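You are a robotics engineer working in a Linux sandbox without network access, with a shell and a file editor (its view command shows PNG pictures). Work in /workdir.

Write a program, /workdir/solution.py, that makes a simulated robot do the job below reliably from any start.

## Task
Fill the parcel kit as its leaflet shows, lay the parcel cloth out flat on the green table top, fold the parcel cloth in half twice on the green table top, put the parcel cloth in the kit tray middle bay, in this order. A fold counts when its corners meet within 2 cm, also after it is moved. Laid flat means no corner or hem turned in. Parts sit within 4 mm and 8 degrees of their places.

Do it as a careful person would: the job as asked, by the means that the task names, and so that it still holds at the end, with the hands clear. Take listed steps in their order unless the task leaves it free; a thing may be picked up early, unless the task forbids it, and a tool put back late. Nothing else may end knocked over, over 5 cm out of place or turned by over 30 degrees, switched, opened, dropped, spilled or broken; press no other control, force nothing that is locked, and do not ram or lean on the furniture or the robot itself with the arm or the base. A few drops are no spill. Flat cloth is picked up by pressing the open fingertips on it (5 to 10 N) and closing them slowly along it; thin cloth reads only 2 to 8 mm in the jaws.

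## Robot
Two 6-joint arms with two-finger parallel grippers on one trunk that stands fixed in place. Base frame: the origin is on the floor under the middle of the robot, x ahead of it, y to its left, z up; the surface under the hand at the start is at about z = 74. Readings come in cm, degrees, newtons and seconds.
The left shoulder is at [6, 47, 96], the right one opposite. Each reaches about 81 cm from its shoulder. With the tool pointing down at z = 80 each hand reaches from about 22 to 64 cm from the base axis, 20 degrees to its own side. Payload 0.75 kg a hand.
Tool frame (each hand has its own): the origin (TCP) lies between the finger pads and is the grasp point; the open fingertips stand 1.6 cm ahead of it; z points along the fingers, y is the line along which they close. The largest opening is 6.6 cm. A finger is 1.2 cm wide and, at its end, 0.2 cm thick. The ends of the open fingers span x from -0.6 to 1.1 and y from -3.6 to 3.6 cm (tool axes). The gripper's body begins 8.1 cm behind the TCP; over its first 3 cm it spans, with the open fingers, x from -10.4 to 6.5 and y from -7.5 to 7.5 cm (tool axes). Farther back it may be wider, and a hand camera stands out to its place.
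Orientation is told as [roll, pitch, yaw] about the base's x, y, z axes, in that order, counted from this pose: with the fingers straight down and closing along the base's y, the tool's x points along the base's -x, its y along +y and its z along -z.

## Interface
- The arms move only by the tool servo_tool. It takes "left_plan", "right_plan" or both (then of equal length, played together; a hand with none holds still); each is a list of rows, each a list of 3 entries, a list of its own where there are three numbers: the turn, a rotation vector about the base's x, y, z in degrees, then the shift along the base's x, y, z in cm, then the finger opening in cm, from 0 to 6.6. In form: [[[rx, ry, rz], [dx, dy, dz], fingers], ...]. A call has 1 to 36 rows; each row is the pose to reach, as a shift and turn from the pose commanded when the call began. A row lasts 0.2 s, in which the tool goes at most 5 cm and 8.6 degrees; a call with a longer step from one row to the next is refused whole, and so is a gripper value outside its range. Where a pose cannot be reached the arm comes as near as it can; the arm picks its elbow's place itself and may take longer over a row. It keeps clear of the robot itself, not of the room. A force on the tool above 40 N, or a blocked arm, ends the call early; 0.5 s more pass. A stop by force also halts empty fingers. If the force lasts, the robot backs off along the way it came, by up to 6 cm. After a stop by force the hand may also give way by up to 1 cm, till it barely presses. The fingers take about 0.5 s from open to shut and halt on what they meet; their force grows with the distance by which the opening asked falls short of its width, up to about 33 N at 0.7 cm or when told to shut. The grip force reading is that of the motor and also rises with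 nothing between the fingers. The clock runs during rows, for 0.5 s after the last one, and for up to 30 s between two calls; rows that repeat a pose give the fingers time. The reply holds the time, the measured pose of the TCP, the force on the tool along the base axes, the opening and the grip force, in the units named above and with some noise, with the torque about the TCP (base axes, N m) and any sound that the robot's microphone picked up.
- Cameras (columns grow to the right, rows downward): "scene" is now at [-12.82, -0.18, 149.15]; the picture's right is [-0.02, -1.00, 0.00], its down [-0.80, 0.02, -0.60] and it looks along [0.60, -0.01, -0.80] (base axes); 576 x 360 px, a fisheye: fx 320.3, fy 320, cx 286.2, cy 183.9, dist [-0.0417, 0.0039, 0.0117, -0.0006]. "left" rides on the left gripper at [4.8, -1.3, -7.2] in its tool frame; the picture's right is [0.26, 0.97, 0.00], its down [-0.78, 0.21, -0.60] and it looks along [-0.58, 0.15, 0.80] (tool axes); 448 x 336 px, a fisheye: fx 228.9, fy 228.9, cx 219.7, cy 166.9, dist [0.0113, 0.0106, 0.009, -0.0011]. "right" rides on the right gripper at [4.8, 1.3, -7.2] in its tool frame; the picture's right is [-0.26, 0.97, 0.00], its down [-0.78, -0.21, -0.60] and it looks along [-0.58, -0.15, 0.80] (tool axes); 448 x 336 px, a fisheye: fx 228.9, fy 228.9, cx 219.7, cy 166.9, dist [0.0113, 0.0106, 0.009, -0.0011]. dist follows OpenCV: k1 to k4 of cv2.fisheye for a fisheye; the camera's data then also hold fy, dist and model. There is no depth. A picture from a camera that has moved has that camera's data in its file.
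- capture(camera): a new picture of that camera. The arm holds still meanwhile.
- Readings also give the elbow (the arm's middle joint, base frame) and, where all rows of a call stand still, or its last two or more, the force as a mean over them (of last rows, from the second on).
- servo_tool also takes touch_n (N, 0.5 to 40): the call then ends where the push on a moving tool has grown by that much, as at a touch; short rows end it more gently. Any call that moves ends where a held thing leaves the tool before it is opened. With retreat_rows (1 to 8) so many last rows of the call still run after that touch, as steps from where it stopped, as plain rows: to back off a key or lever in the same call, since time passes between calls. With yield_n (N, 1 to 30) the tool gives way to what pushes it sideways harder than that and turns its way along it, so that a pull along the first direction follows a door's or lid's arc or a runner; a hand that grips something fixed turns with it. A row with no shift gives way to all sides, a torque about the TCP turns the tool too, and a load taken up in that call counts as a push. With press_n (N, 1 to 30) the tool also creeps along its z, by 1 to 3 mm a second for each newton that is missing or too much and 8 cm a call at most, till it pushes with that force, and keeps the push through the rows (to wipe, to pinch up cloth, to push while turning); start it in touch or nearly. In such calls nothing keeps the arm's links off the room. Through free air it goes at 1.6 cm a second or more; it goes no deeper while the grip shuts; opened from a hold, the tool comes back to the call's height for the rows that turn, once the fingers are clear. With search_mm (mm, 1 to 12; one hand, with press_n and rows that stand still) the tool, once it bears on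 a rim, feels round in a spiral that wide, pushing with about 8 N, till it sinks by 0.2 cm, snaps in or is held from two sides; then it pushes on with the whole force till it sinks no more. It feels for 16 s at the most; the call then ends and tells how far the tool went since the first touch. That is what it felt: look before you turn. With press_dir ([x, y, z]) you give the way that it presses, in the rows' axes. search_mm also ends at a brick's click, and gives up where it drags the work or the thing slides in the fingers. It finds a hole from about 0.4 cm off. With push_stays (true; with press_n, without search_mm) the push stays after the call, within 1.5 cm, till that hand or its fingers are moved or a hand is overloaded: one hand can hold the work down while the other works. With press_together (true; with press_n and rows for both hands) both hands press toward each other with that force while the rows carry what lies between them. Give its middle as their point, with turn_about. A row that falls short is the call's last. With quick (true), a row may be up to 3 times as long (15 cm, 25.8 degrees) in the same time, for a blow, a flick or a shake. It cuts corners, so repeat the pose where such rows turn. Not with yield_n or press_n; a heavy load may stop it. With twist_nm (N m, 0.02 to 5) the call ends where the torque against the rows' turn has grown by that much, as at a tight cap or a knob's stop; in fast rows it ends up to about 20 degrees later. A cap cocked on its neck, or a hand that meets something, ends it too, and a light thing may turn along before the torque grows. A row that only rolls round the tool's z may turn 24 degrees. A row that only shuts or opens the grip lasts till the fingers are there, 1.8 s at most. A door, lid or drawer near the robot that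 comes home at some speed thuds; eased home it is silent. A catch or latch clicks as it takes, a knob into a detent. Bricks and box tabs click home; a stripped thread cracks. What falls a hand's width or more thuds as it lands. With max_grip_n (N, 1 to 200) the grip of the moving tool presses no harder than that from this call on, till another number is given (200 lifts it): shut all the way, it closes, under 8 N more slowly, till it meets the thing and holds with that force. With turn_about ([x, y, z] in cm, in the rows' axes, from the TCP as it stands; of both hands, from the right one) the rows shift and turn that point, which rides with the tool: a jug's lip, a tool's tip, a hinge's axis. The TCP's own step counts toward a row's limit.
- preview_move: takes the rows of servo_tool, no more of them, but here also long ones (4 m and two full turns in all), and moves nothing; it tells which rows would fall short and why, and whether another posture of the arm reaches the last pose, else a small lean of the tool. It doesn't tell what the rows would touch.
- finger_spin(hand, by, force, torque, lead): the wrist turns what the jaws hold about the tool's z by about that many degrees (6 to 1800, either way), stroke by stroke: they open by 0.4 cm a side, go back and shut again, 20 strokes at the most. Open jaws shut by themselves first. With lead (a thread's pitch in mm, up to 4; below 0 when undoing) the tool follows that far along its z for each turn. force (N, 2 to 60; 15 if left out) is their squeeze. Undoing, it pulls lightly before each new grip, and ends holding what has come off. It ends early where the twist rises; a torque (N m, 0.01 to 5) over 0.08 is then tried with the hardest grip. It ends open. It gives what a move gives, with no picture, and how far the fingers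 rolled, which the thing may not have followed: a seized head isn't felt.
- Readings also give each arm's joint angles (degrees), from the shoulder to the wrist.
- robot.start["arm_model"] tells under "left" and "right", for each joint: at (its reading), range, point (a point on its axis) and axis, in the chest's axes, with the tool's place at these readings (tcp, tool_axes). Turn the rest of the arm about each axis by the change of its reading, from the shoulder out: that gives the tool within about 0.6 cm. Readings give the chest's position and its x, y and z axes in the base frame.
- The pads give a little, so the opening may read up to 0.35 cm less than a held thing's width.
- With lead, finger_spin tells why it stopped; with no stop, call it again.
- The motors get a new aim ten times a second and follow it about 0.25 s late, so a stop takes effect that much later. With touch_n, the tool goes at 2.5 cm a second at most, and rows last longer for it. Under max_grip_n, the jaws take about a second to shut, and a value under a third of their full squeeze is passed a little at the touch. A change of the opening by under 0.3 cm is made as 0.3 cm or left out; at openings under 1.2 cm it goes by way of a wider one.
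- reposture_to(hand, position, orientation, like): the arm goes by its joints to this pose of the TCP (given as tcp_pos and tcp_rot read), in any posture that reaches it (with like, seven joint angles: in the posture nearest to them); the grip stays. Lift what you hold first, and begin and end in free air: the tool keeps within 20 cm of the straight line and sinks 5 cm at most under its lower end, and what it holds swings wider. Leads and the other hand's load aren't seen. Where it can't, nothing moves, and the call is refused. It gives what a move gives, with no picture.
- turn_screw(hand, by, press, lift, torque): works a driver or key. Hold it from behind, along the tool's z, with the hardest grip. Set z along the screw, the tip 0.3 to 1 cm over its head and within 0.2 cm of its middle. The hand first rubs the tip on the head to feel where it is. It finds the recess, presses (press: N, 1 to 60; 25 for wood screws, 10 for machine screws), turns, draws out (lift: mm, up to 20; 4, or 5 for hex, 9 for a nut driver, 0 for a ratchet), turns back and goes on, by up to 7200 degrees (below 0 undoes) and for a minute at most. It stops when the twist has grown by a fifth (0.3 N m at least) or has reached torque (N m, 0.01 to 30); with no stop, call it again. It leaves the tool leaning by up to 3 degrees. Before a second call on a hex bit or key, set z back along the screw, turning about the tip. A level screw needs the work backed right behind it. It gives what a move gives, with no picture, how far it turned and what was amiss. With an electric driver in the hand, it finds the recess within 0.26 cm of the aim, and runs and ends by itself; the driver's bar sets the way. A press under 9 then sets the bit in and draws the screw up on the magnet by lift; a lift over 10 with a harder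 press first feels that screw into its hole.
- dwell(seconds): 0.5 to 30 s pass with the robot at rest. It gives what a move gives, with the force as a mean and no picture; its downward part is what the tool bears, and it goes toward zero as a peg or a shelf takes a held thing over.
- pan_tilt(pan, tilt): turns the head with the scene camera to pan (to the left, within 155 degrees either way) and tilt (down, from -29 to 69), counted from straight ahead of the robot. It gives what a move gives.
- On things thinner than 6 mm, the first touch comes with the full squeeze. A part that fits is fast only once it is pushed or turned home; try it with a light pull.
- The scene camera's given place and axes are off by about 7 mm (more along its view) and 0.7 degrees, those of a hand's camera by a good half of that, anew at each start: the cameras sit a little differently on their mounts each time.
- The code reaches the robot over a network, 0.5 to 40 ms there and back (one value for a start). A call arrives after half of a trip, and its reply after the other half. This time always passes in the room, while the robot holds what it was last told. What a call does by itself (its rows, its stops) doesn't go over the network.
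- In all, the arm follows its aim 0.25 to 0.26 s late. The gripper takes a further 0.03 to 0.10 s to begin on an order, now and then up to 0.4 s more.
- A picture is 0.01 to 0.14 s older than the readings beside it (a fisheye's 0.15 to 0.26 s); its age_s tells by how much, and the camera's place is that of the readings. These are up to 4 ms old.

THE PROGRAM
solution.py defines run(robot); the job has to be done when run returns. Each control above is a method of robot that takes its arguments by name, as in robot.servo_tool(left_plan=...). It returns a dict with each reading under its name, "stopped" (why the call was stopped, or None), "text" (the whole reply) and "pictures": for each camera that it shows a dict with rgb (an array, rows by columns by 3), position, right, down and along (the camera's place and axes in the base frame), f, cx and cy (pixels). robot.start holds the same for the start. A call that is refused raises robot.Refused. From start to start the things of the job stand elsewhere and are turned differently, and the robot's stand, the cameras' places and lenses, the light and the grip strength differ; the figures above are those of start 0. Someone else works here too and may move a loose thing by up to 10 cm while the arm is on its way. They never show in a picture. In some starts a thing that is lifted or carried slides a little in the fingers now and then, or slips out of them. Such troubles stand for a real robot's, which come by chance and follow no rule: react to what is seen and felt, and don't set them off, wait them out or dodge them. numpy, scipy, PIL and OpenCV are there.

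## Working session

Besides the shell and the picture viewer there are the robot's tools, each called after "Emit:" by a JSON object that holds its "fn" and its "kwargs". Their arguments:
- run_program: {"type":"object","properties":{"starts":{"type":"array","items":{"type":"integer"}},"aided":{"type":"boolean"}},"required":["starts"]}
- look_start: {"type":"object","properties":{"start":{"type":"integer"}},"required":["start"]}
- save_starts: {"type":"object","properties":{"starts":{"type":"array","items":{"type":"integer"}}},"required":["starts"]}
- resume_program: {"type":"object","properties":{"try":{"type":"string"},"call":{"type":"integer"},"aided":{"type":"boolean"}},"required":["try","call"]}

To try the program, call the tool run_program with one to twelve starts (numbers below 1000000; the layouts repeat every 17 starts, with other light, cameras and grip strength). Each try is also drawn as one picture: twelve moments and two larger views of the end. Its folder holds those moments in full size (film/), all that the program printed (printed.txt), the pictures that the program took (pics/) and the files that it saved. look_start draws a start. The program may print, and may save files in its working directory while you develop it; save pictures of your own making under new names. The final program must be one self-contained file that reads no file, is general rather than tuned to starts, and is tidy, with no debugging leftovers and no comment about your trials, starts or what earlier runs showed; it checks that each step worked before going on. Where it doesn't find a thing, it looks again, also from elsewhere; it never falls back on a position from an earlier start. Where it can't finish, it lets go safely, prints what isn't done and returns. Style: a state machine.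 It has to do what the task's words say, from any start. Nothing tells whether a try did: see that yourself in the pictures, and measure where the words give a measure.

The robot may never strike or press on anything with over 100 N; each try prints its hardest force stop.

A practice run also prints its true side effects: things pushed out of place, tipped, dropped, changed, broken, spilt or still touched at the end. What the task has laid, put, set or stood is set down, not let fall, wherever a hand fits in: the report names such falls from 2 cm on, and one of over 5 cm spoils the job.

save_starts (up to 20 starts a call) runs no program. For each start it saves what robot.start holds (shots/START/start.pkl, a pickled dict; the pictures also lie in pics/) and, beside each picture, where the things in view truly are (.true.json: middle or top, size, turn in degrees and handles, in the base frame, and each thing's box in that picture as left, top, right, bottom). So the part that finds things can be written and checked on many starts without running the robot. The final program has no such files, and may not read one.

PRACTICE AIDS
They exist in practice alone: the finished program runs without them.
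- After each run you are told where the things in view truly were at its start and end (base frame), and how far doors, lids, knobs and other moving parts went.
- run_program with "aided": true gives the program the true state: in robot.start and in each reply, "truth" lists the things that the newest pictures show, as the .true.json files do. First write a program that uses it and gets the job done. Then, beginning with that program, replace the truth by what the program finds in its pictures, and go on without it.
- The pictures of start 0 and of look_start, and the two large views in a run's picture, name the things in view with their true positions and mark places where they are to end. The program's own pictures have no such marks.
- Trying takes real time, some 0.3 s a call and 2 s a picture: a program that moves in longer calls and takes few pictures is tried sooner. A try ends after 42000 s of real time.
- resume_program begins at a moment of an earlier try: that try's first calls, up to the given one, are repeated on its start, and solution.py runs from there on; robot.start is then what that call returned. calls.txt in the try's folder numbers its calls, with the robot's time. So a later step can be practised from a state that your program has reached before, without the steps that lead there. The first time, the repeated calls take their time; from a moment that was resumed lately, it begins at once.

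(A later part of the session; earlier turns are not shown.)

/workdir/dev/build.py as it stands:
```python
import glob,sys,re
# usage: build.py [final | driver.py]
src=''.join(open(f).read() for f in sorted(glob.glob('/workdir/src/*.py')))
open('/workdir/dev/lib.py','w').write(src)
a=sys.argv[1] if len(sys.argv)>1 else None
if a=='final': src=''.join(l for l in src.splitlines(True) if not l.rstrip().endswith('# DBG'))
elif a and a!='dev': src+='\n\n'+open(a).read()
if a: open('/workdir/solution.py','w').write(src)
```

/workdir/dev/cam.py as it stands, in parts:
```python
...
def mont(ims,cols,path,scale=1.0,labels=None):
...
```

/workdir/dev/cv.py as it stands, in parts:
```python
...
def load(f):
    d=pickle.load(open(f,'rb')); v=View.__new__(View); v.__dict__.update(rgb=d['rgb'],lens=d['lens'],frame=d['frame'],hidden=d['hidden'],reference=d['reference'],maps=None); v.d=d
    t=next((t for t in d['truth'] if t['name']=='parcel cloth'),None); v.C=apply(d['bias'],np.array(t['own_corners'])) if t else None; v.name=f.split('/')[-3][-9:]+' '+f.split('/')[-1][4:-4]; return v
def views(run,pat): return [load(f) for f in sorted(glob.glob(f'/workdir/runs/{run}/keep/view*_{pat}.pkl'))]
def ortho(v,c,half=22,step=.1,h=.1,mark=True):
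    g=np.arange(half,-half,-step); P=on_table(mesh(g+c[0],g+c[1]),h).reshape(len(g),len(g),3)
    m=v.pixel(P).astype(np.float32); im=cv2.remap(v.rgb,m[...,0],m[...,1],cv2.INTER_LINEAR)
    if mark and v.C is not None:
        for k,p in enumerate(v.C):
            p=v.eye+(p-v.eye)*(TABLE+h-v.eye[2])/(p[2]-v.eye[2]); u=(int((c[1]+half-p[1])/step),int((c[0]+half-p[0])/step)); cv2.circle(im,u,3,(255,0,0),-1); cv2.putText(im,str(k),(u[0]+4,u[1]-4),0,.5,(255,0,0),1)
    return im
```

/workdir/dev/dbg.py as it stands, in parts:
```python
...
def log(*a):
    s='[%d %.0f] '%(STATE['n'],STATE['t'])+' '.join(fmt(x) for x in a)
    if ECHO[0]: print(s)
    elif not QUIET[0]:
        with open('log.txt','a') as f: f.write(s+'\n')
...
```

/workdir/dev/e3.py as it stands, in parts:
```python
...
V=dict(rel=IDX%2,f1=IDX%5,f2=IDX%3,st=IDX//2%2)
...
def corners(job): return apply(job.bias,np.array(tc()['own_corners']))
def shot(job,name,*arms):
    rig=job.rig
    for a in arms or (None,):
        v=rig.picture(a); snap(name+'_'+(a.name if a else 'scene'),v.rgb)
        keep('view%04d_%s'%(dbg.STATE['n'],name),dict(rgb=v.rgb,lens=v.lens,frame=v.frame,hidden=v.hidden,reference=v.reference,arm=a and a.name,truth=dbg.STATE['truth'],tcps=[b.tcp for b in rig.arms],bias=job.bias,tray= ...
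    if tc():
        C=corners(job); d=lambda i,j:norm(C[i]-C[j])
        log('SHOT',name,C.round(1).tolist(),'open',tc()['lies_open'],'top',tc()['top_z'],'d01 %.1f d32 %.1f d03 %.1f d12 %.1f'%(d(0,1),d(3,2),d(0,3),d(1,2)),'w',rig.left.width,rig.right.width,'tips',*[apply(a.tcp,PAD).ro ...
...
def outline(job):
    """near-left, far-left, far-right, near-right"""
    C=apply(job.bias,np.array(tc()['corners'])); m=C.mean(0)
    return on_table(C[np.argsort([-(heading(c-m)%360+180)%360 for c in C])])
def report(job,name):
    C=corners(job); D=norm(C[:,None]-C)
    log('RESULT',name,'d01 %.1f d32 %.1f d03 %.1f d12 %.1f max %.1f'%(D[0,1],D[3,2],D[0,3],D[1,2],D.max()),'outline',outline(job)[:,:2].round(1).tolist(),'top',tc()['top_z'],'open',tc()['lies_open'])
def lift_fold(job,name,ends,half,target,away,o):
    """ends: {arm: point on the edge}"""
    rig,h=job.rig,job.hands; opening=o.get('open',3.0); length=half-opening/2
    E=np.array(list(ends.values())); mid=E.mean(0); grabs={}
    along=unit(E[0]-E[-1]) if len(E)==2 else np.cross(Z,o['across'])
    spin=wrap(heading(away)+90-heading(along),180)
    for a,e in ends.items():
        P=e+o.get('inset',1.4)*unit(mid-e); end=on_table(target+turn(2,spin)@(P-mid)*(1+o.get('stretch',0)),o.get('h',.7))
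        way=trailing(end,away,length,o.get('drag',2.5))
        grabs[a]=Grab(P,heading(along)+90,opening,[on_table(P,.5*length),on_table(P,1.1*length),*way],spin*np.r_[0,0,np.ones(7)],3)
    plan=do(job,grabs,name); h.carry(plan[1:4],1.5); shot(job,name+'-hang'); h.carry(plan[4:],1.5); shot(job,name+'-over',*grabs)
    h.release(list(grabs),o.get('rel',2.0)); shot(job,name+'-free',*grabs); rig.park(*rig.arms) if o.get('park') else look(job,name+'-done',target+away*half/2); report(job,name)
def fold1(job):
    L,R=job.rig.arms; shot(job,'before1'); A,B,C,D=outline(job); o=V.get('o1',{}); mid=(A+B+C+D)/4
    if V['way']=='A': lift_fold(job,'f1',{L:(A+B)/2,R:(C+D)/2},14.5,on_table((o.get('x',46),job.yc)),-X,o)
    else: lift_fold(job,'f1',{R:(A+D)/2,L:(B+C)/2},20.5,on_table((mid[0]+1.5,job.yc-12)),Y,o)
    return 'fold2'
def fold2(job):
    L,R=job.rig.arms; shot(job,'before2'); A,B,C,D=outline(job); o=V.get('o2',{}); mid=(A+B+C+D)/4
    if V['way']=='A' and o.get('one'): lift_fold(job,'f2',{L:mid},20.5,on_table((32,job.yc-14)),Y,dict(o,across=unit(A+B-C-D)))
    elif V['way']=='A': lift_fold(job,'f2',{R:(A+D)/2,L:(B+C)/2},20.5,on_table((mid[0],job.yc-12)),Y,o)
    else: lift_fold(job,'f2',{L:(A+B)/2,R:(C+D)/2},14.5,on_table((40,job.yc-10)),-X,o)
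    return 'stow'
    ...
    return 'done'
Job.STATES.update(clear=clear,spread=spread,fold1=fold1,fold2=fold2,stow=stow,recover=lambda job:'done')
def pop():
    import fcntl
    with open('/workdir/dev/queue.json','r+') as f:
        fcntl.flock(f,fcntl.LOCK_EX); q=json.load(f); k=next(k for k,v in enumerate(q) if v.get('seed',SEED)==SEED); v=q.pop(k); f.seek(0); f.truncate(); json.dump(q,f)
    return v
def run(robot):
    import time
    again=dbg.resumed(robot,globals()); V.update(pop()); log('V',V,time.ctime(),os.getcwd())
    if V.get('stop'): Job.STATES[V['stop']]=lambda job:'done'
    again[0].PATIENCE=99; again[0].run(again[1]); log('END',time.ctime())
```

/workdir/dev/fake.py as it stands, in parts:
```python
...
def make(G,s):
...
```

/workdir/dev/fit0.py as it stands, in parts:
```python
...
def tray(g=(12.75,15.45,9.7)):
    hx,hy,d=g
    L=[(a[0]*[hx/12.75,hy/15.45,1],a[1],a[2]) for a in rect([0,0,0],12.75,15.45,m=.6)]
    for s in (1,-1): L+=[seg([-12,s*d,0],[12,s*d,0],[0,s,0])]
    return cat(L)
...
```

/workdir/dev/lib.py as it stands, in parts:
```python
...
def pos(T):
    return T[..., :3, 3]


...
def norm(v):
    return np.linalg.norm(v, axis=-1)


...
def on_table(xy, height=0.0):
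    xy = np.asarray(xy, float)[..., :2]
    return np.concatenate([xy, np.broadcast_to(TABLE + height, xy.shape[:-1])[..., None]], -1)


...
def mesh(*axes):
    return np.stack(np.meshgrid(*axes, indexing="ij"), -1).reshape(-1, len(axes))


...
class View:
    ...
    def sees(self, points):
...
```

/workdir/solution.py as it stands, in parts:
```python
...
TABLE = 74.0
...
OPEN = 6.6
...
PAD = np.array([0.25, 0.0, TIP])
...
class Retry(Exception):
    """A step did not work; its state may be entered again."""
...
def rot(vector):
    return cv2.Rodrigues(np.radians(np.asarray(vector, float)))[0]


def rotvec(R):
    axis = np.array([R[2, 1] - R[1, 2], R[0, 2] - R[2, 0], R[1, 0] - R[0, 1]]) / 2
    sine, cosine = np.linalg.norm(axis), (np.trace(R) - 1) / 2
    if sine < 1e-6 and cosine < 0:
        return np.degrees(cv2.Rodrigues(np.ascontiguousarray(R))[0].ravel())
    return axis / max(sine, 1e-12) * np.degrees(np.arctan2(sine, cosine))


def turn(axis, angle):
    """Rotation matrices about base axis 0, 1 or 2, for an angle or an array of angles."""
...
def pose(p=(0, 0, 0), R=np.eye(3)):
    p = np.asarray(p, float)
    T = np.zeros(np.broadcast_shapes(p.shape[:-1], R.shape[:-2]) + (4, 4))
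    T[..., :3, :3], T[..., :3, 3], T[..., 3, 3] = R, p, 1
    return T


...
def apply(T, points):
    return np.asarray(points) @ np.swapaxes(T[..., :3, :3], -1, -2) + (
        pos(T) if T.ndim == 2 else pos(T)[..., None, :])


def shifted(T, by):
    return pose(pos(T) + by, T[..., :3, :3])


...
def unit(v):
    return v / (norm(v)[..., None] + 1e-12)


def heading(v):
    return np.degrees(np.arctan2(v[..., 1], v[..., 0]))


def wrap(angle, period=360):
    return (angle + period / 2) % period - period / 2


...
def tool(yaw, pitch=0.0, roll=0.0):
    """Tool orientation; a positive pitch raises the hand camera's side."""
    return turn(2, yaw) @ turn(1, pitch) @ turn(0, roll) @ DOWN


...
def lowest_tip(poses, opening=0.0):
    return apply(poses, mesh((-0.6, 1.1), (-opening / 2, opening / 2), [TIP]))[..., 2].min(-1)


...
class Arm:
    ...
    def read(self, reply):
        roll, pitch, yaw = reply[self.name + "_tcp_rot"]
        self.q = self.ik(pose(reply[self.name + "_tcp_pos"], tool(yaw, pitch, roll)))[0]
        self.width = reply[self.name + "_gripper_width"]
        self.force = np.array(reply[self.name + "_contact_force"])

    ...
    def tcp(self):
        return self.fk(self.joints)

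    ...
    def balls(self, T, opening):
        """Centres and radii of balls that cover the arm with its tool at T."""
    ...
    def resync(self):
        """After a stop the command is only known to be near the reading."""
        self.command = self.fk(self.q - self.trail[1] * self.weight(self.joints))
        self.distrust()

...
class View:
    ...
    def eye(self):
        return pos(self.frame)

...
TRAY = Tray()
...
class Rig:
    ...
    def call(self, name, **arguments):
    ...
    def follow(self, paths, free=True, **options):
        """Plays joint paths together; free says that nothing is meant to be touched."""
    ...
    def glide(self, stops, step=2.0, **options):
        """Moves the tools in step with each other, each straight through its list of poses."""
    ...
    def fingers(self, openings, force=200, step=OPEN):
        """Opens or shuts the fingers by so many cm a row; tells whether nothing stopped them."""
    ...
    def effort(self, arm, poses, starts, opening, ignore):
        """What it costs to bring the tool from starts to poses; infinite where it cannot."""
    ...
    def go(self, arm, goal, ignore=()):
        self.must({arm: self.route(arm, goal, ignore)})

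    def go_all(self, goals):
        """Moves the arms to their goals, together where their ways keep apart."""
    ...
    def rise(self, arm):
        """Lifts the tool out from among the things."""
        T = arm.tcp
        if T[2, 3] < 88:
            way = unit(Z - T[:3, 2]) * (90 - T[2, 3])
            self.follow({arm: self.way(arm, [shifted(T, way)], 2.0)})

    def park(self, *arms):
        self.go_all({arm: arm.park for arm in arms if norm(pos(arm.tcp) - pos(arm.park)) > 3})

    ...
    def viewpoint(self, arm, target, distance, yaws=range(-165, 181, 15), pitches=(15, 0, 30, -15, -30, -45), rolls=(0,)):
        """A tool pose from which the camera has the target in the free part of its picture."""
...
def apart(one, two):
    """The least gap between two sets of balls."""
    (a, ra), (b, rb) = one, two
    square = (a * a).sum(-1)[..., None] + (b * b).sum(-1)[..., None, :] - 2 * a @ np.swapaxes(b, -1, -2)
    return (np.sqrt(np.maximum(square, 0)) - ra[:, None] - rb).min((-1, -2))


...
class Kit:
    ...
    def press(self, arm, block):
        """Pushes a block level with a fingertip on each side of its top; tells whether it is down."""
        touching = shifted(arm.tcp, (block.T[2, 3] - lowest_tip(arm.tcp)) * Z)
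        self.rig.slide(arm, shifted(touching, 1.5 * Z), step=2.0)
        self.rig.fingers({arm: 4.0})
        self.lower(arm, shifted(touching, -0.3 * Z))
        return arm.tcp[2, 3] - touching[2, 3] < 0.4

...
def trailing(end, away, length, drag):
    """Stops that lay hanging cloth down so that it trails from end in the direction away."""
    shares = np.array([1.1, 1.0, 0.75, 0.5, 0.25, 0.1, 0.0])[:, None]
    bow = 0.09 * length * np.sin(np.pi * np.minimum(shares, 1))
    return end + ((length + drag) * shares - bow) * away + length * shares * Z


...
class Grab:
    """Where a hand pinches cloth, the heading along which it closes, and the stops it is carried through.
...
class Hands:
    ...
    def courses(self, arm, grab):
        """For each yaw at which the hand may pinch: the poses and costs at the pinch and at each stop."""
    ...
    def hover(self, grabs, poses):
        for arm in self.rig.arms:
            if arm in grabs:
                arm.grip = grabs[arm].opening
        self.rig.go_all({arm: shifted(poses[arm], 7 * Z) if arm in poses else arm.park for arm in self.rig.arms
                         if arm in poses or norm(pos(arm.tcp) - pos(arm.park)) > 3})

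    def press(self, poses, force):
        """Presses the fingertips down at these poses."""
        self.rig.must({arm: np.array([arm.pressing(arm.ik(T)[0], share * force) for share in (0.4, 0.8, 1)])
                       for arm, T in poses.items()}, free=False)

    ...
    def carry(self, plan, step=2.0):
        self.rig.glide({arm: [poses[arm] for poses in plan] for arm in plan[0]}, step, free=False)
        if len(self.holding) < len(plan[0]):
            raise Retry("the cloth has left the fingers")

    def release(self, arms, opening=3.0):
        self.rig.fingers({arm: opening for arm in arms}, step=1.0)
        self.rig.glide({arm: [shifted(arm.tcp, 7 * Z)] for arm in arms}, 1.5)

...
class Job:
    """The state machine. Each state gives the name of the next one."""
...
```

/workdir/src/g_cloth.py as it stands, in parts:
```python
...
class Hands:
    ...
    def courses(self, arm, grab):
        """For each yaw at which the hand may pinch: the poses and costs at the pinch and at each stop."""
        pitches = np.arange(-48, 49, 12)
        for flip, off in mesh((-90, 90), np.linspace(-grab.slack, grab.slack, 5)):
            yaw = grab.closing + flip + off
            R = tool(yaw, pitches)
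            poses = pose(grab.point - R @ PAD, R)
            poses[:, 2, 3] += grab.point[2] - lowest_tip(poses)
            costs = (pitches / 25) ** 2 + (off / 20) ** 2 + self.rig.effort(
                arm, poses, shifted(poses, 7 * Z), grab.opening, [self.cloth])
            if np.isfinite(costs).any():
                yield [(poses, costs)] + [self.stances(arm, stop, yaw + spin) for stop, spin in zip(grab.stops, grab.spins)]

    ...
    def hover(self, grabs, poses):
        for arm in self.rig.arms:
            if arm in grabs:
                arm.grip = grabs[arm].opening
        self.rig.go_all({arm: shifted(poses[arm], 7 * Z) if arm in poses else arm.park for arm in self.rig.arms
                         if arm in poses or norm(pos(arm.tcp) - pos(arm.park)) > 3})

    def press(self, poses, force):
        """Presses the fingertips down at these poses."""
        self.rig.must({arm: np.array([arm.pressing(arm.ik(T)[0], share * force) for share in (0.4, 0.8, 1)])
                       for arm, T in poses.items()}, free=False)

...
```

View /workdir/pics/a.png

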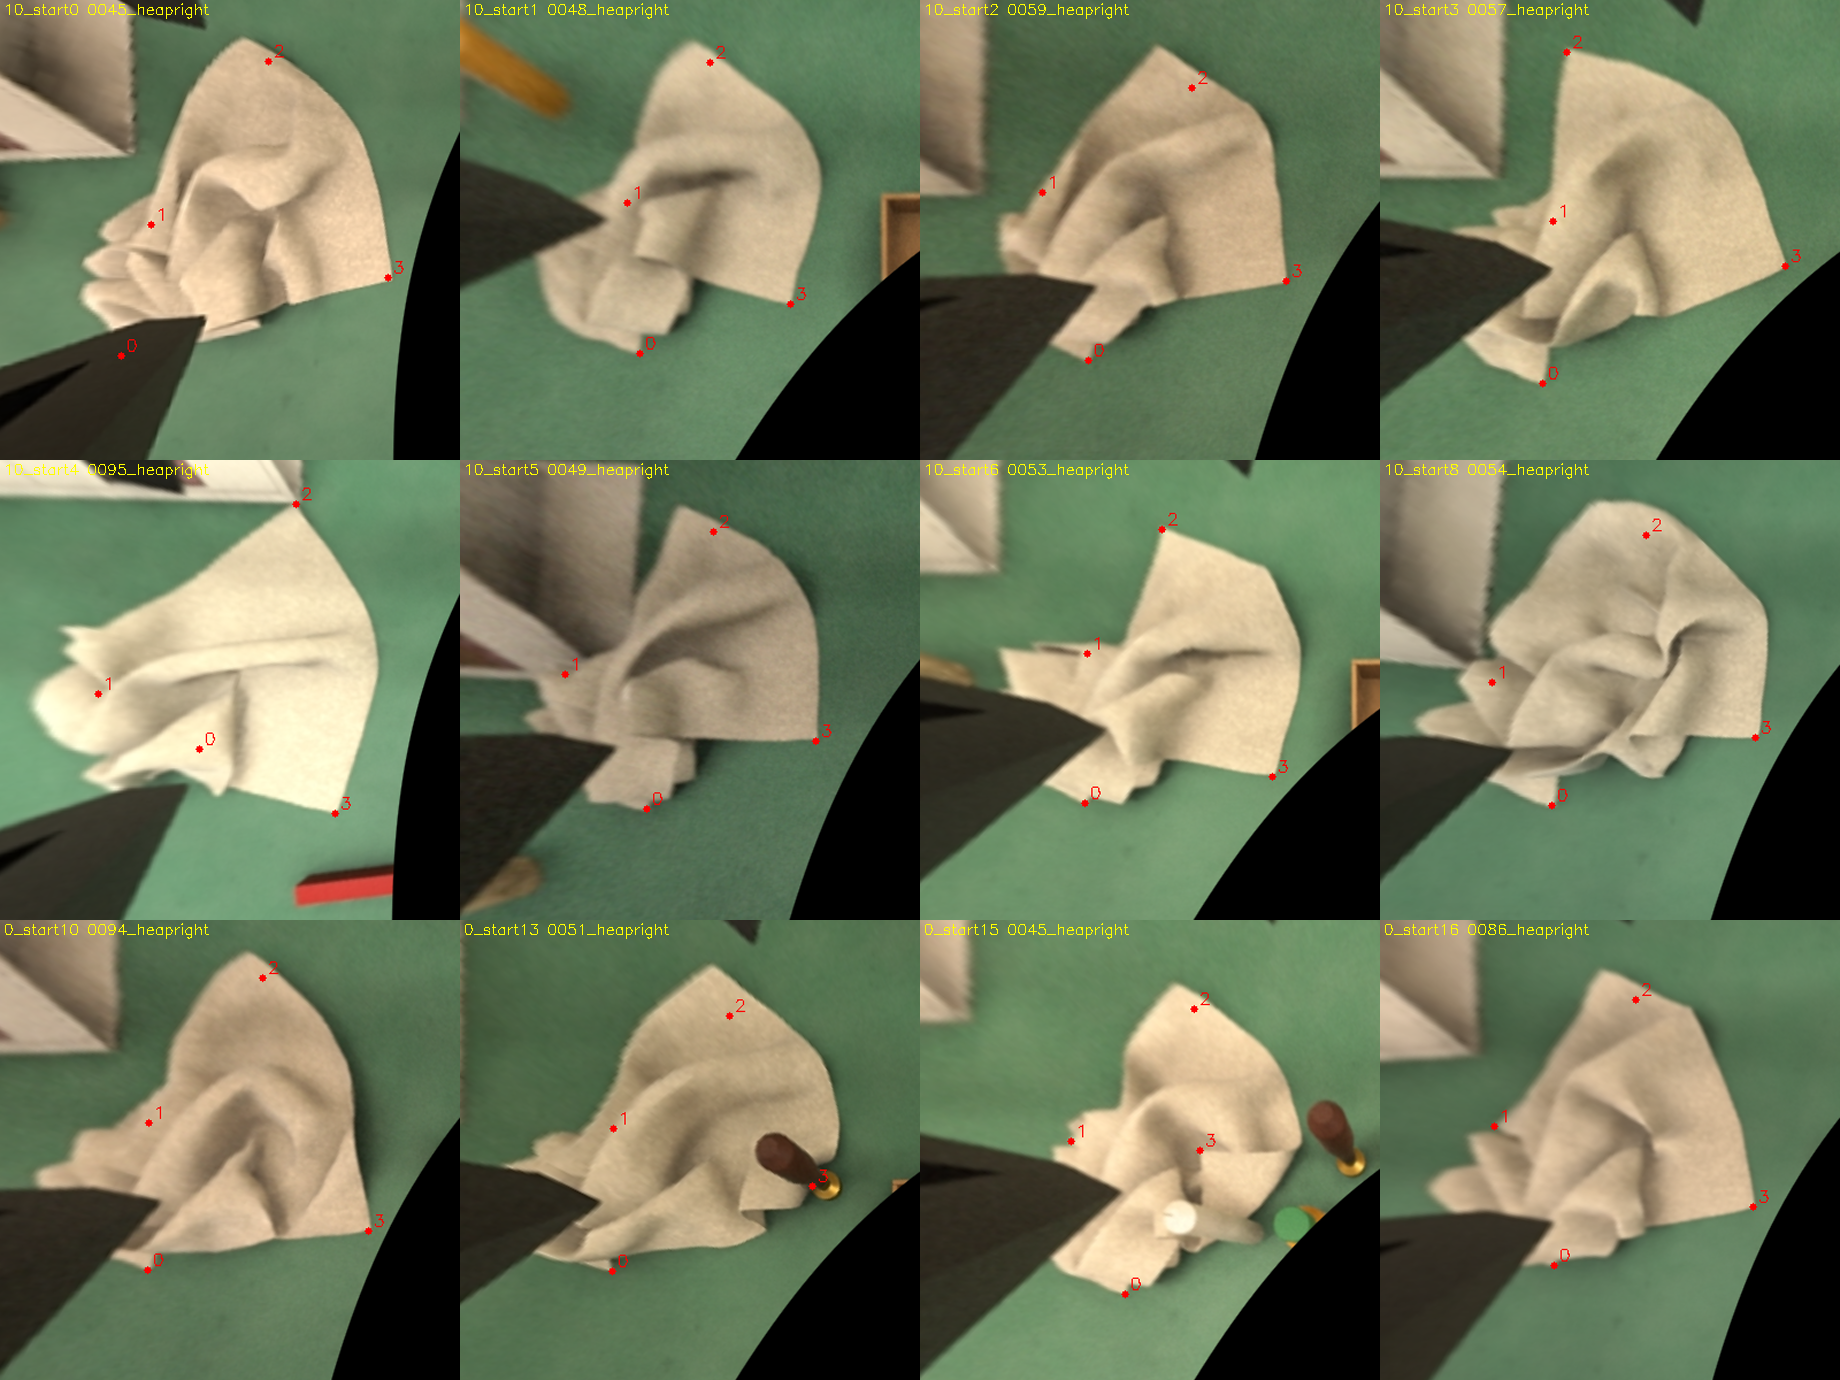

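```bash
cd /workdir && cat > dev/t15.py <<'E'
from cv import *
ims=[];lab=[]
for s in (1,2,5,6,8,10,13,16):
    vs=[v for v in views(f'010_start{s}','flat')]
    if not vs: continue
    c=np.array([35,6]); acc=0;w=0
    for v in vs:
        if not v.d['arm']: continue
        g=np.arange(27,-27,-.12); P=on_table(mesh(g+c[0],g+c[1]),.3).reshape(len(g),len(g),3)
        k=v.sees(P)*(1/norm(P-v.eye))**12; acc=acc+k[...,None]*ortho(v,c,27,.12,.3); w=w+k
    ims.append(np.uint8(acc/(w[...,None]+1e-40))); lab.append(v.name)
mont(ims,4,'/workdir/pics/a.png',1.05,lab)
E
cd dev && python3 t15.py; for s in 1 2 5 6 8 10 13 16; do grep -h 'SHOT lay-pinched\|SHOT taut' ../runs/010_start$s/log.txt | awk 'NR>1' | cut -c1-260 | sed "s/^/$s /"; done
```

```text
1 [65 172] SHOT taut ((35.70 19.90 92.70) (41.60 22.90 79.00) (37.50 -1.60 79.30) (36.60 -4.80 106.70)) open 0.11 top 108.30 d01 15.2 d32 27.6 d03 28.4 d12 24.8 w 0.33 0.16 tips
2 [74 215] SHOT taut ((37.30 19.20 92.00) (43.40 16.60 76.90) (37.00 -2.20 79.60) (38.70 -3.00 107.70)) open 0.12 top 108.80 d01 16.5 d32 28.2 d03 27.2 d12 20.0 w 0.14 0.16 tips
5 [75 199] SHOT taut ((33.10 14.60 93.40) (38.40 17.60 81.10) (32.80 -1.40 82.80) (34.10 -2.00 106.60)) open 0.12 top 109.80 d01 13.7 d32 23.8 d03 21.2 d12 19.9 w 0.36 0.32 tips
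6 [69 192] SHOT taut ((38.80 18.20 91.30) (45.70 17.50 83.60) (38.40 -0.70 80.10) (36.70 -4.60 107.00)) open 0.14 top 108.30 d01 10.4 d32 27.2 d03 27.8 d12 20.0 w 0.26 0.18 tips
8 [77 201] SHOT taut ((38.40 26.90 108.40) (39.10 28.20 80.00) (36.90 -12.80 79.20) (37.80 -11.10 108.00)) open 0.11 top 108.40 d01 28.4 d32 28.9 d03 38.0 d12 41.0 w 0.18 0.18 tips
10 [126 309] SHOT taut ((37.30 27.10 107.60) (45.50 21.00 90.10) (36.60 -8.80 79.60) (36.90 -11.10 108.80)) open 0.16 top 108.90 d01 20.3 d32 29.3 d03 38.2 d12 32.9 w 0.30 0.81 tips
13 [67 189] SHOT taut ((30.90 26.80 96.40) (36.30 15.10 77.50) (39.00 -4.40 80.20) (32.70 -2.90 103.80)) open 0.14 top 108.20 d01 22.9 d32 24.5 d03 30.6 d12 19.9 w 0.25 0.23 tips
16 [112 288] SHOT taut ((35.90 17.90 107.70) (40.50 17.90 84.30) (39.00 0.30 82.70) (34.00 -4.40 105.00)) open 0.13 top 108.70 d01 23.8 d32 23.3 d03 22.5 d12 17.7 w 0.38 0.25 tipsTraceback (most recent call last):
  File "/workdir/dev/t15.py", line 10, in <module>
    k=v.sees(P)*(1/norm(P-v.eye))**12; acc=acc+k[...,None]*ortho(v,c,27,.12,.3); w=w+k
      ~~~~~~^^^
  File "/workdir/dev/lib.py", line 430, in sees
    inside &= points[..., 2] > self.floor
                               ^^^^^^^^^^
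AttributeError: 'View' object has no attribute 'floor'
```

```bash
cd /workdir/dev && sed -i 's/maps=None); v.d=d/maps=None,floor=0.0); v.d=d/' cv.py && python3 t15.py
```

```text
(no output)
```

View /workdir/pics/a.png

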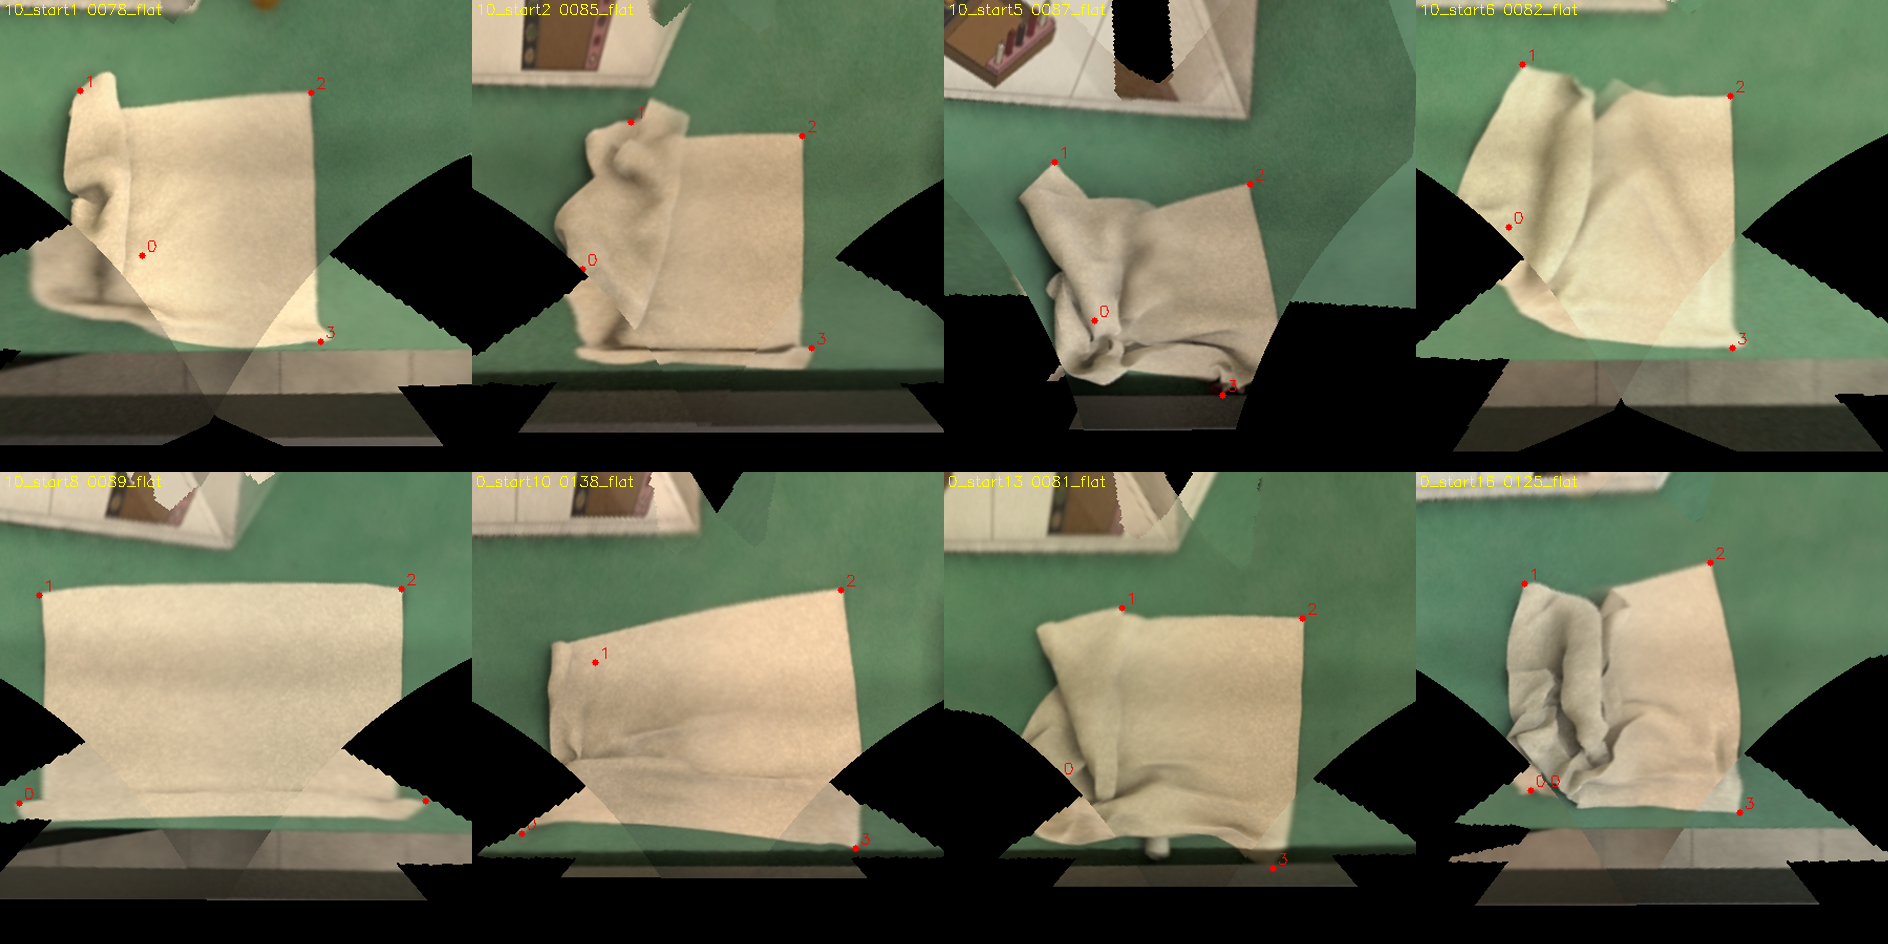

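```bash
cd /workdir
python3 - <<'E'
s=open('dev/e3.py').read()
a=s.index('def fold1(job):'); b=s.index("Job.STATES.update")
mid='''
import time
def shut(job,arms,o):
    rig=job.rig; w=o['open']
    if o.get('grip'): ws=[0.0]*3
    else: ws=np.r_[np.arange(w,1.2,-o.get('step',.55))[1:],0].tolist()
    for k in range(3):
        for a in arms: a.grip=0
        kw=dict(press_n=o['pn']) if o.get('pn') and not k else {}
        r=rig.call('servo_tool',max_grip_n=o.get('grip',200) if not k else 200,**{a.name+'_plan':[[[0,0,0],[0,0,0],x] for x in ws] for a in arms},**kw)
        if kw: [a.resync() for a in arms]
        if not r['stopped'] and (k or not o.get('grip')): break
        ws=[0.0]
def squeeze(job,poses,o,name):
    rig,h=job.rig,job.hands; C0=corners(job)
    rig.glide({a:[shifted(T,.9*Z),T] for a,T in poses.items()},1.2,free=False); h.press(poses,o.get('F',7))
    z=[(a.tcp[2,3]-T[2,3],a.force[2],rotvec(T[:3,:3].T@a.tcp[:3,:3])[:2]) for a,T in poses.items()]
    shut(job,poses,o); w=[a.width for a in poses]
    for _ in range(2):
        if not rig.follow({a:rig.way(a,[shifted(T,2.0*Z)],1.0) for a,T in poses.items()},free=False): break
    shot(job,name,*poses); log('TRIAL',name,o,'z,F,tilt',z,'shut',w,'LIFTED',[a.width for a in poses],'moved',(corners(job)-C0).round(1).tolist(),time.ctime()[11:19])
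    return [a.width for a in poses]
def flatten(job,poses,o):
    rig,h=job.rig,job.hands
    rig.glide({a:[T] for a,T in poses.items()},1.2,free=False); h.press(poses,4); rig.fingers({a:min(OPEN,o['open']+.2) for a in poses},step=1.5)
    rig.glide({a:[shifted(T,3*Z)] for a,T in poses.items()},2)
def stance(job,a,e,inward,o):
    """pose at edge point e"""
    best=[]
    for flip in (0,180):
        if o.get('across'):
            yaw=heading(inward)+90+flip; P=e+(o['open']/2-.8)*inward; R=tool(yaw,o.get('pitch',0)); R=rot(-o['across']*np.cross(Z,inward))@R
        else:
            yaw=heading(-inward)+flip; P=e+o.get('inset',1.3)*inward; R=tool(yaw,o.get('pitch',0)*(-1 if flip else 1))
        T=pose(on_table(P)-R@PAD,R); T[2,3]+=TABLE-lowest_tip(T,o['open'])
        best.append((job.rig.effort(a,T[None],shifted(T,5*Z)[None],o['open'],[job.finder.cloth])[0]+flip/100,flip,T))
    c,_,T=min(best,key=lambda e:e[:2]); return T if np.isfinite(c) else None
def study(job):
    rig=job.rig; L,R=rig.arms; job.scores=[]
    for k,(where,o) in enumerate(V['trials']):
        A,B,C,D=outline(job); u=unit(B+C-A-D); v=unit(A+B-C-D)
        spots={L:((A+B)/2,-v),R:((C+D)/2,v)} if where==0 else {L:(A-where*v,u),R:(D+where*v,u)}
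        poses={a:T for a,(e,i) in spots.items() if (T:=stance(job,a,e,i,o)) is not None}
        if len(poses)==2 and apart(*(a.balls(T,OPEN) for a,T in poses.items()))<2: poses.pop(L); rig.park(L)
        if not poses: log('no stance',k); continue
        try:
            for a in poses: a.grip=o['open']
            rig.go_all({a:shifted(T,3*Z) for a,T in poses.items()})
            w=squeeze(job,poses,o,'t%d'%k)
            if o.get('twice'):
                rig.fingers({a:o['open'] for a in poses}); w=squeeze(job,poses,o,'t%db'%k)
            job.scores.append((np.mean(w),k,o)); flatten(job,poses,o); shot(job,'t%d-after'%k,L)
        except Retry as e: log('RETRY',e); rig.fingers({a:OPEN for a in rig.arms}); [rig.rise(a) for a in rig.arms]
    return 'fold2'
def do(job,grabs,name,o={},least=.08):
    h=job.hands; cost,plan=h.plan(grabs); log('plan',name,cost,plan and [list(p.values()) for p in (plan[0],plan[-1])])
    if not plan:
        for a,g in grabs.items(): log('plan?',a.name,[[round(c.min(),1) for _,c in co] for co in list(h.courses(a,g))[::3]])
        raise Retry('no plan for '+name)
    h.hover(grabs,plan[0]); shot(job,name+'-above',*grabs); o=dict(o,open=max(g.opening for g in grabs.values())); todo=dict(plan[0])
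    for k in range(4):
        w=squeeze(job,todo,o,name+'-pinch%d'%k); todo={a:T for (a,T),x in zip(todo.items(),w) if x<(least if a is job.rig.right else .08)}
        if not todo or k==3: break
        flatten(job,todo,o) if k%2==0 else job.rig.fingers({a:o['open'] for a in todo})
    return plan
def lift_fold(job,name,ends,half,target,away,o):
    rig,h=job.rig,job.hands; opening=o.get('open',3.0); length=half-opening/2
    E=np.array(list(ends.values())); mid=E.mean(0); grabs={}; along=unit(E[0]-E[-1]); spin=wrap(heading(away)+90-heading(along),180)
    for a,e in ends.items():
        P=e+o.get('inset',1.4)*unit(mid-e); end=on_table(target+turn(2,spin)@(P-mid),o.get('h',.7))
        way=trailing(end,away,length,o.get('drag',2.5))
        grabs[a]=Grab(P,heading(along)+90,opening,[on_table(P,.5*length),on_table(P,1.1*length),*way],spin*np.r_[0,0,np.ones(7)],3)
    plan=do(job,grabs,name,o,o.get('least',.08)); h.carry(plan[1:4],2); shot(job,name+'-hang'); h.carry(plan[4:],2); shot(job,name+'-over',*grabs)
    h.release(list(grabs),o.get('rel',2.0)); shot(job,name+'-free',*grabs); report(job,name)
def fold1(job):
    L,R=job.rig.arms; shot(job,'before1'); A,B,C,D=outline(job); o=V.get('o1',{})
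    lift_fold(job,'f1',{L:(A+B)/2,R:(C+D)/2},14.5,on_table((o.get('x',44),o.get('y',5))),-X,o)
    return 'study' if V.get('trials') else 'fold2'
def fold2(job):
    L,R=job.rig.arms; job.rig.park(L,R); shot(job,'before2'); A,B,C,D=outline(job); o=V.get('o2',{}); mid=(A+B+C+D)/4
    best=max([e for e in getattr(job,'scores',[]) if not e[2].get('across') and not e[2].get('pitch')] or [(0,0,{})],key=lambda e:e[:2])[2]
    lift_fold(job,'f2',{R:(A+D)/2,L:(B+C)/2},20.5,on_table((mid[0],-6)),Y,dict(best,**o))
    return 'stow'
def stow(job):
    rig,f=job.rig,job.finder; L,R=rig.arms; h=job.hands; rig.park(L)
    for n,o in enumerate(V['stows']):
        name='st%d'%n; shot(job,'before3'); O=outline(job); T=f.tray.T
        a=norm(O-corners(job).mean(0)).argmin(); nb=sorted([(a+1)%4,(a-1)%4],key=lambda k:norm(O[k]-O[a])); A,B,D,C=O[a],O[nb[0]],O[nb[1]],O[(a+2)%4]
        mid=O.mean(0); hold=o.get('hold','CD'); e=np.mean([dict(A=A,B=B,C=C,D=D)[k] for k in hold],0); u=unit(mid-e); opening=o.get('open',3.0)
        inset=o.get('inset',opening/2+.5); P=e+inset*u; length=2*norm(mid-e)-inset-opening/2
        if o.get('bay'):
            s=heading(A+B-C-D); spin=min((wrap(heading(T[:,0])+k-s) for k in (0,180)),key=lambda sp:-(turn(2,sp)@u)@(T[:3,0]+.3*Y)); centre=apply(T,(0,0,TRAY.FLOOR+1.0))
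        else: spin=0; centre=on_table((35,2),1.0)
        Rz=turn(2,spin); end=centre+Rz@(P-mid); way=trailing(end,Rz@u,length,o.get('drag',1.0))
        up=on_table(P+.5*length*u,length+3); high=TABLE+length+(12 if o.get('bay') else 5)
        stops=[on_table(P+1*u,5),up,up*(1,1,0)+high*Z,way[0]*(1,1,0)+high*Z,*way]
        log('stow',hold,P,spin,end,length)
        try: plan=do(job,{R:Grab(P,heading(u)+o.get('closing',0),opening,stops,spin*np.r_[0,0,.3,np.ones(8)],5)},name,o,o.get('least',.08))
        except Retry as e: log('RETRY',e); continue
        h.carry(plan[1:4],2); shot(job,name+'-hang'); h.carry(plan[4:6],2); h.carry(plan[6:],2); shot(job,name+'-over',R)
        h.release([R],o.get('rel',2.0)); rig.go(R,rig.viewpoint(R,centre,26)); shot(job,name+'-done',R); report(job,name)
    return 'done'
Job.STATES.update(study=study)
'''
open('dev/e4.py','w').write(s[:s.index('def lift_fold')]+mid+s[b:])
import json
T=[(8,dict(open=6.4)),(0,dict(open=6.4,F=14)),(10,dict(open=5,across=2.5)),(0,dict(open=6.4,F=3)),(7,dict(open=6.4,grip=6)),(0,dict(open=5,across=4,F=9)),(9,dict(open=6.4,pitch=-25,inset=.9)),(0,dict(open=4.5,twice=1))]
json.dump([dict(seed=0,o1=dict(open=5.5,x=44,y=4.5),trials=T,o2=dict(open=6.0,least=.3),stows=[dict(hold='CD',open=4,inset=1.2,least=.3),dict(hold='C',open=4,inset=2.6),dict(hold='A',open=4.5,inset=3,closing=90,least=.45,bay=1)])],open('dev/queue.json','w'))
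E
python3 dev/build.py dev/e4.py
cat > dev/t14.py <<'E'
import sys,time,json; sys.path.insert(0,'/workdir/dev')
import fake,dbg,numpy as np
G={'__name__':'x'}; exec(compile(open('/workdir/solution.py').read(),'/workdir/solution.py','exec'),G)
lg=G['log']; G['log']=lambda *a: lg(*a[:5]) if a[0] in ('RETRY','inward','plan','plan?','stow','no stance') else None
def R(x0,x1,y0,y1): return [[x0,y1,74],[x1,y1,74],[x1,y0,74],[x0,y0,74]]
job=fake.make(G,0); f=job.finder; job.bias=np.eye(4); job.yc=yc=8; job.hands=G['Hands'](job.rig,f.cloth); f.cloth.T=None
job.rig.call('dwell',seconds=1); c=G['tc'](); G['V'].update(json.load(open('/workdir/dev/queue.json'))[0])
for st,C,own in (('fold1',R(19,48,-13,28),0),('study',R(31.5,46.5,-16,25),0),('fold2',R(31.5,46.5,-16,25),0),('stow',R(31.5,46,-8,12.5),[32,12.5,74])):
    c['corners']=C; c['own_corners']=[own]*4 if own else C; t=time.process_time()
    try: G[st](job)
    except G['Retry'] as e: print('FAILED',st,e)
    print('   ',st,'cpu %.1f'%(time.process_time()-t),dbg.STATE['t'])
E
python3 dev/t14.py 2>&1 | sed 's/np.float64//g' | cut -c1-320
```

```text
[2 0] plan f1 1.56 ((P(33.51 26.35 75.60|x 93.0|z 0.000 0.000 -1.000) P(33.52 -11.02 75.69|x -91.5|z -0.005 -0.208 -0.978)) (P(44.01 23.35 76.30|x 93.0|z 0.000 0.000 -1.000) P(43.92 -14.03 76.22|x -91.8|z 0.054 -0.201 -0.978)))
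    fold1 cpu 8.7 21.700000000000003
    study cpu 2.5 205.10000000000005
[131 211] plan f2 7.95 ((P(32.48 4.48 75.91|x -177.0|z 0.406 0.021 -0.914) P(45.35 4.51 75.60|x -178.5|z 0.000 0.000 -1.000)) (P(32.50 -6.16 76.26|x -178.1|z 0.393 0.105 -0.914) P(45.10 -5.07 76.03|x -176.0|z 0.152 -0.568 -0.809)))
FAILED fold2 no free way for the right arm
    fold2 cpu 6.4 217.50000000000006
[134 224] stow CD [38.75 -6.8  74.  ] 0 [35.   -7.05 75.  ]
[134 224] plan st0 2.82 ((P(39.00 -6.79 75.60|x -177.5|z 0.000 0.000 -1.000)) (P(35.16 -7.36 76.58|x -177.9|z 0.054 0.201 -0.978)))
[151 253] stow C [44.5  -5.88 74.  ] 0 [40.75 -6.13 75.  ]
[151 253] plan st1 2.91 ((P(44.42 -5.92 75.79|x -149.7|z 0.180 0.105 -0.978)) (P(40.88 -6.33 76.60|x -150.4|z 0.054 0.201 -0.978)))
[168 281] stow A [33.23 10.05 74.  ] 90.00 [ 26.2  -38.52  75.4 ]
[168 281] plan st2 inf None
[168 281] plan? right ()
[168 281] RETRY no plan for st2
    stow cpu 4.2 280.80000000000007
```

```bash
cd /workdir && python3 - <<'E'
s=open('src/g_cloth.py').read()
a=s.index("        self.rig.go_all({arm: shifted(poses[arm], 7 * Z)"); b=s.index("    def press(self")
s=s[:a]+'''        above = {arm: shifted(T, 7 * Z) for arm, T in poses.items()}
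        goals = {arm: arm.park for arm in self.rig.arms if norm(pos(arm.tcp) - pos(arm.park)) > 3} | above
        crowded = len(above) == 2 and apart(*(arm.balls(T, OPEN) for arm, T in above.items())) < 7
        if crowded:
            middle = np.mean([pos(T) for T in above.values()], 0)
            goals = {arm: shifted(T, 3 * unit(pos(T) - middle) + 4 * unit(arm.shoulder - pos(T)) + 3 * Z)
                     for arm, T in above.items()}
        self.rig.go_all(goals)
        if crowded:
            self.rig.glide({arm: [T] for arm, T in above.items()})

'''+s[b:]
open('src/g_cloth.py','w').write(s)
s=open('dev/e4.py').read()
s=s.replace("centre=on_table((35,2),1.0)","centre=on_table((35,-3),1.0)").replace("L,R=job.rig.arms; job.rig.park(L,R); shot(job,'before2')","L,R=job.rig.arms; shot(job,'before2')")
s=s.replace("h=job.hands; rig.park(L)\n","h=job.hands; rig.glide({a:[shifted(a.tcp,4*Z+s*8*Y+s*3*X)] for a,s in ((L,1),(R,-1))}); rig.park(L)\n")
open('dev/e4.py','w').write(s)
import json
T=[(0,dict(open=6.4)),(0,dict(open=6.4,F=14)),(0,dict(open=4.5,twice=1)),(0,dict(open=5,across=4,F=9)),(10,dict(open=5,across=2.5)),(8,dict(open=6.4,F=3)),(7,dict(open=6.4,grip=6)),(9,dict(open=6.4,pitch=-25,inset=.9))]
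json.dump([dict(seed=0,o1=dict(open=5.5,x=44,y=4.5),trials=T,o2=dict(open=6.0,least=.3),stows=[dict(hold='CD',open=4,inset=1.2,least=.3),dict(hold='C',open=4,inset=2.6),dict(hold='A',open=4.5,inset=3,closing=90,least=.45,bay=1)])],open('dev/queue.json','w'))
E
python3 dev/build.py dev/e4.py; sed -i 's/R(31.5,46,-8,12.5),\[32,12.5,74\]/R(28,42.5,-13,7.5),[28,7.5,74]/' dev/t14.py; python3 dev/t14.py 2>&1 | sed 's/np.float64//g' | cut -c1-320
```

```text
[2 0] plan f1 1.56 ((P(33.51 26.35 75.60|x 93.0|z 0.000 0.000 -1.000) P(33.52 -11.02 75.69|x -91.5|z -0.005 -0.208 -0.978)) (P(44.01 23.35 76.30|x 93.0|z 0.000 0.000 -1.000) P(43.92 -14.03 76.22|x -91.8|z 0.054 -0.201 -0.978)))
    fold1 cpu 8.2 21.700000000000003
    study cpu 3.1 175.6
[129 176] plan f2 inf None
[129 176] plan? right ((1.00 0.20 0.20 1.50 1.20 0.20 0.10 0.10 0.10 0.10) (0.90 0.20 0.20 1.50 1.20 0.20 0.10 0.10 0.10 0.10) (1.50 0.90 1.00 2.20 2.20 1.00 0.80 0.80 0.80 0.80) (1.40 0.90 0.90 2.20 2.20 0.90 0.80 0.80 0.80 0.80))
[129 176] plan? left ((0.30 0.10 0.20 0.00 0.00 0.00 0.20 0.70 0.90 1.40) (0.40 0.10 0.20 0.00 0.00 0.10 0.20 0.70 0.90 1.50) (1.10 0.90 0.90 0.70 0.70 0.80 0.90 1.40 1.70 2.20) (1.20 0.90 0.90 0.80 0.80 0.80 0.90 1.40 1.70 2.20))
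FAILED fold2 no plan for f2
    fold2 cpu 5.0 175.6
[133 186] stow CD [ 35.25 -11.8   74.  ] 0 [ 35.   -12.05  75.  ]
[133 186] plan st0 2.84 ((P(35.34 -11.79 75.79|x 5.0|z -0.207 -0.018 -0.978)) (P(34.75 -12.07 76.60|x 5.0|z 0.000 0.000 -1.000)))
[150 210] stow C [ 41.   -10.88  74.  ] 0 [ 40.75 -11.13  75.  ]
[150 210] plan st1 1.56 ((P(40.78 -11.00 75.60|x 30.3|z 0.000 0.000 -1.000)) (P(40.22 -11.17 76.53|x 30.9|z 0.201 -0.054 -0.978)))
[167 234] stow A [29.73  5.05 74.  ] 90.00 [ 26.2  -38.52  75.4 ]
[167 234] plan st2 3.56 ((P(29.78 4.97 75.79|x -59.7|z -0.105 0.180 -0.978)) (P(25.90 -38.32 76.98|x 30.0|z 0.054 -0.201 -0.978)))
    stow cpu 5.7 294.1000000000001
```

```bash
cd /workdir && python3 - <<'E'
s=open('src/g_cloth.py').read()
s=s.replace("for flip, off in mesh((-90, 90), np.linspace(-grab.slack, grab.slack, 5)):","for flip, off in mesh((-90, 90), 10 * np.arange(-(grab.slack // 10), grab.slack // 10 + 1)):")
open('src/g_cloth.py','w').write(s)
E
python3 dev/build.py dev/e4.py; python3 dev/t14.py 2>&1 | sed 's/np.float64//g' | cut -c1-320; cat dev/resume.txt dev/queue.json
```

```text
[2 0] plan f1 1.60 ((P(33.50 26.35 75.60|x 90.0|z 0.000 0.000 -1.000) P(33.50 -11.02 75.69|x -90.0|z -0.000 -0.208 -0.978)) (P(44.00 23.35 76.30|x 90.0|z 0.000 0.000 -1.000) P(43.92 -14.03 76.21|x -90.3|z 0.054 -0.201 -0.978)))
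    fold1 cpu 1.6 21.700000000000003
    study cpu 3.1 175.6
[129 176] plan f2 12.04 ((P(32.48 4.50 75.91|x 180.0|z 0.407 -0.000 -0.914) P(45.35 4.50 75.60|x 180.0|z 0.000 0.000 -1.000)) (P(32.50 -6.17 76.26|x 178.7|z 0.393 0.105 -0.914) P(45.10 -5.08 76.03|x -177.2|z 0.152 -0.568 -0.809)))
    fold2 cpu 1.4 215.59999999999997
[155 224] stow CD [ 35.25 -11.8   74.  ] 0 [ 35.   -12.05  75.  ]
[155 224] plan st0 3.50 ((P(35.50 -11.80 75.60|x 180.0|z 0.000 0.000 -1.000)) (P(35.01 -11.81 76.60|x -179.4|z 0.147 -0.147 -0.978)))
[172 249] stow C [ 41.   -10.88  74.  ] 0 [ 40.75 -11.13  75.  ]
[172 249] plan st1 1.87 ((P(41.20 -10.73 75.60|x -144.7|z 0.000 0.000 -1.000)) (P(40.95 -10.98 76.60|x -144.7|z 0.000 0.000 -1.000)))
[189 277] stow A [29.73  5.05 74.  ] 90.00 [ 26.2  -38.52  75.4 ]
[189 277] plan st2 2.20 ((P(30.07 4.58 75.69|x 125.3|z -0.120 0.170 -0.978)) (P(26.32 -38.05 76.95|x -145.1|z 0.054 -0.201 -0.978)))
    stow cpu 2.3 336.8
010_start0 010_start3
[{"seed": 0, "o1": {"open": 5.5, "x": 44, "y": 4.5}, "trials": [[0, {"open": 6.4}], [0, {"open": 6.4, "F": 14}], [0, {"open": 4.5, "twice": 1}], [0, {"open": 5, "across": 4, "F": 9}], [10, {"open": 5, "across": 2.5}], [8, {"open": 6.4, "F": 3}], [7, {"open": 6.4, "grip": 6}], [9, {"open": 6.4, "pitch": -25, "inset": 0.9}]], "o2": {"open": 6.0, "least": 0.3}, "stows": [{"hold": "CD", "open": 4, "inset": 1.2, "least": 0.3}, {"hold": "C", "open": 4, "inset": 2.6}, {"hold": "A", "open": 4.5, "inset": 3, "closing": 90, "least": 0.45, "bay": 1}]}]
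```

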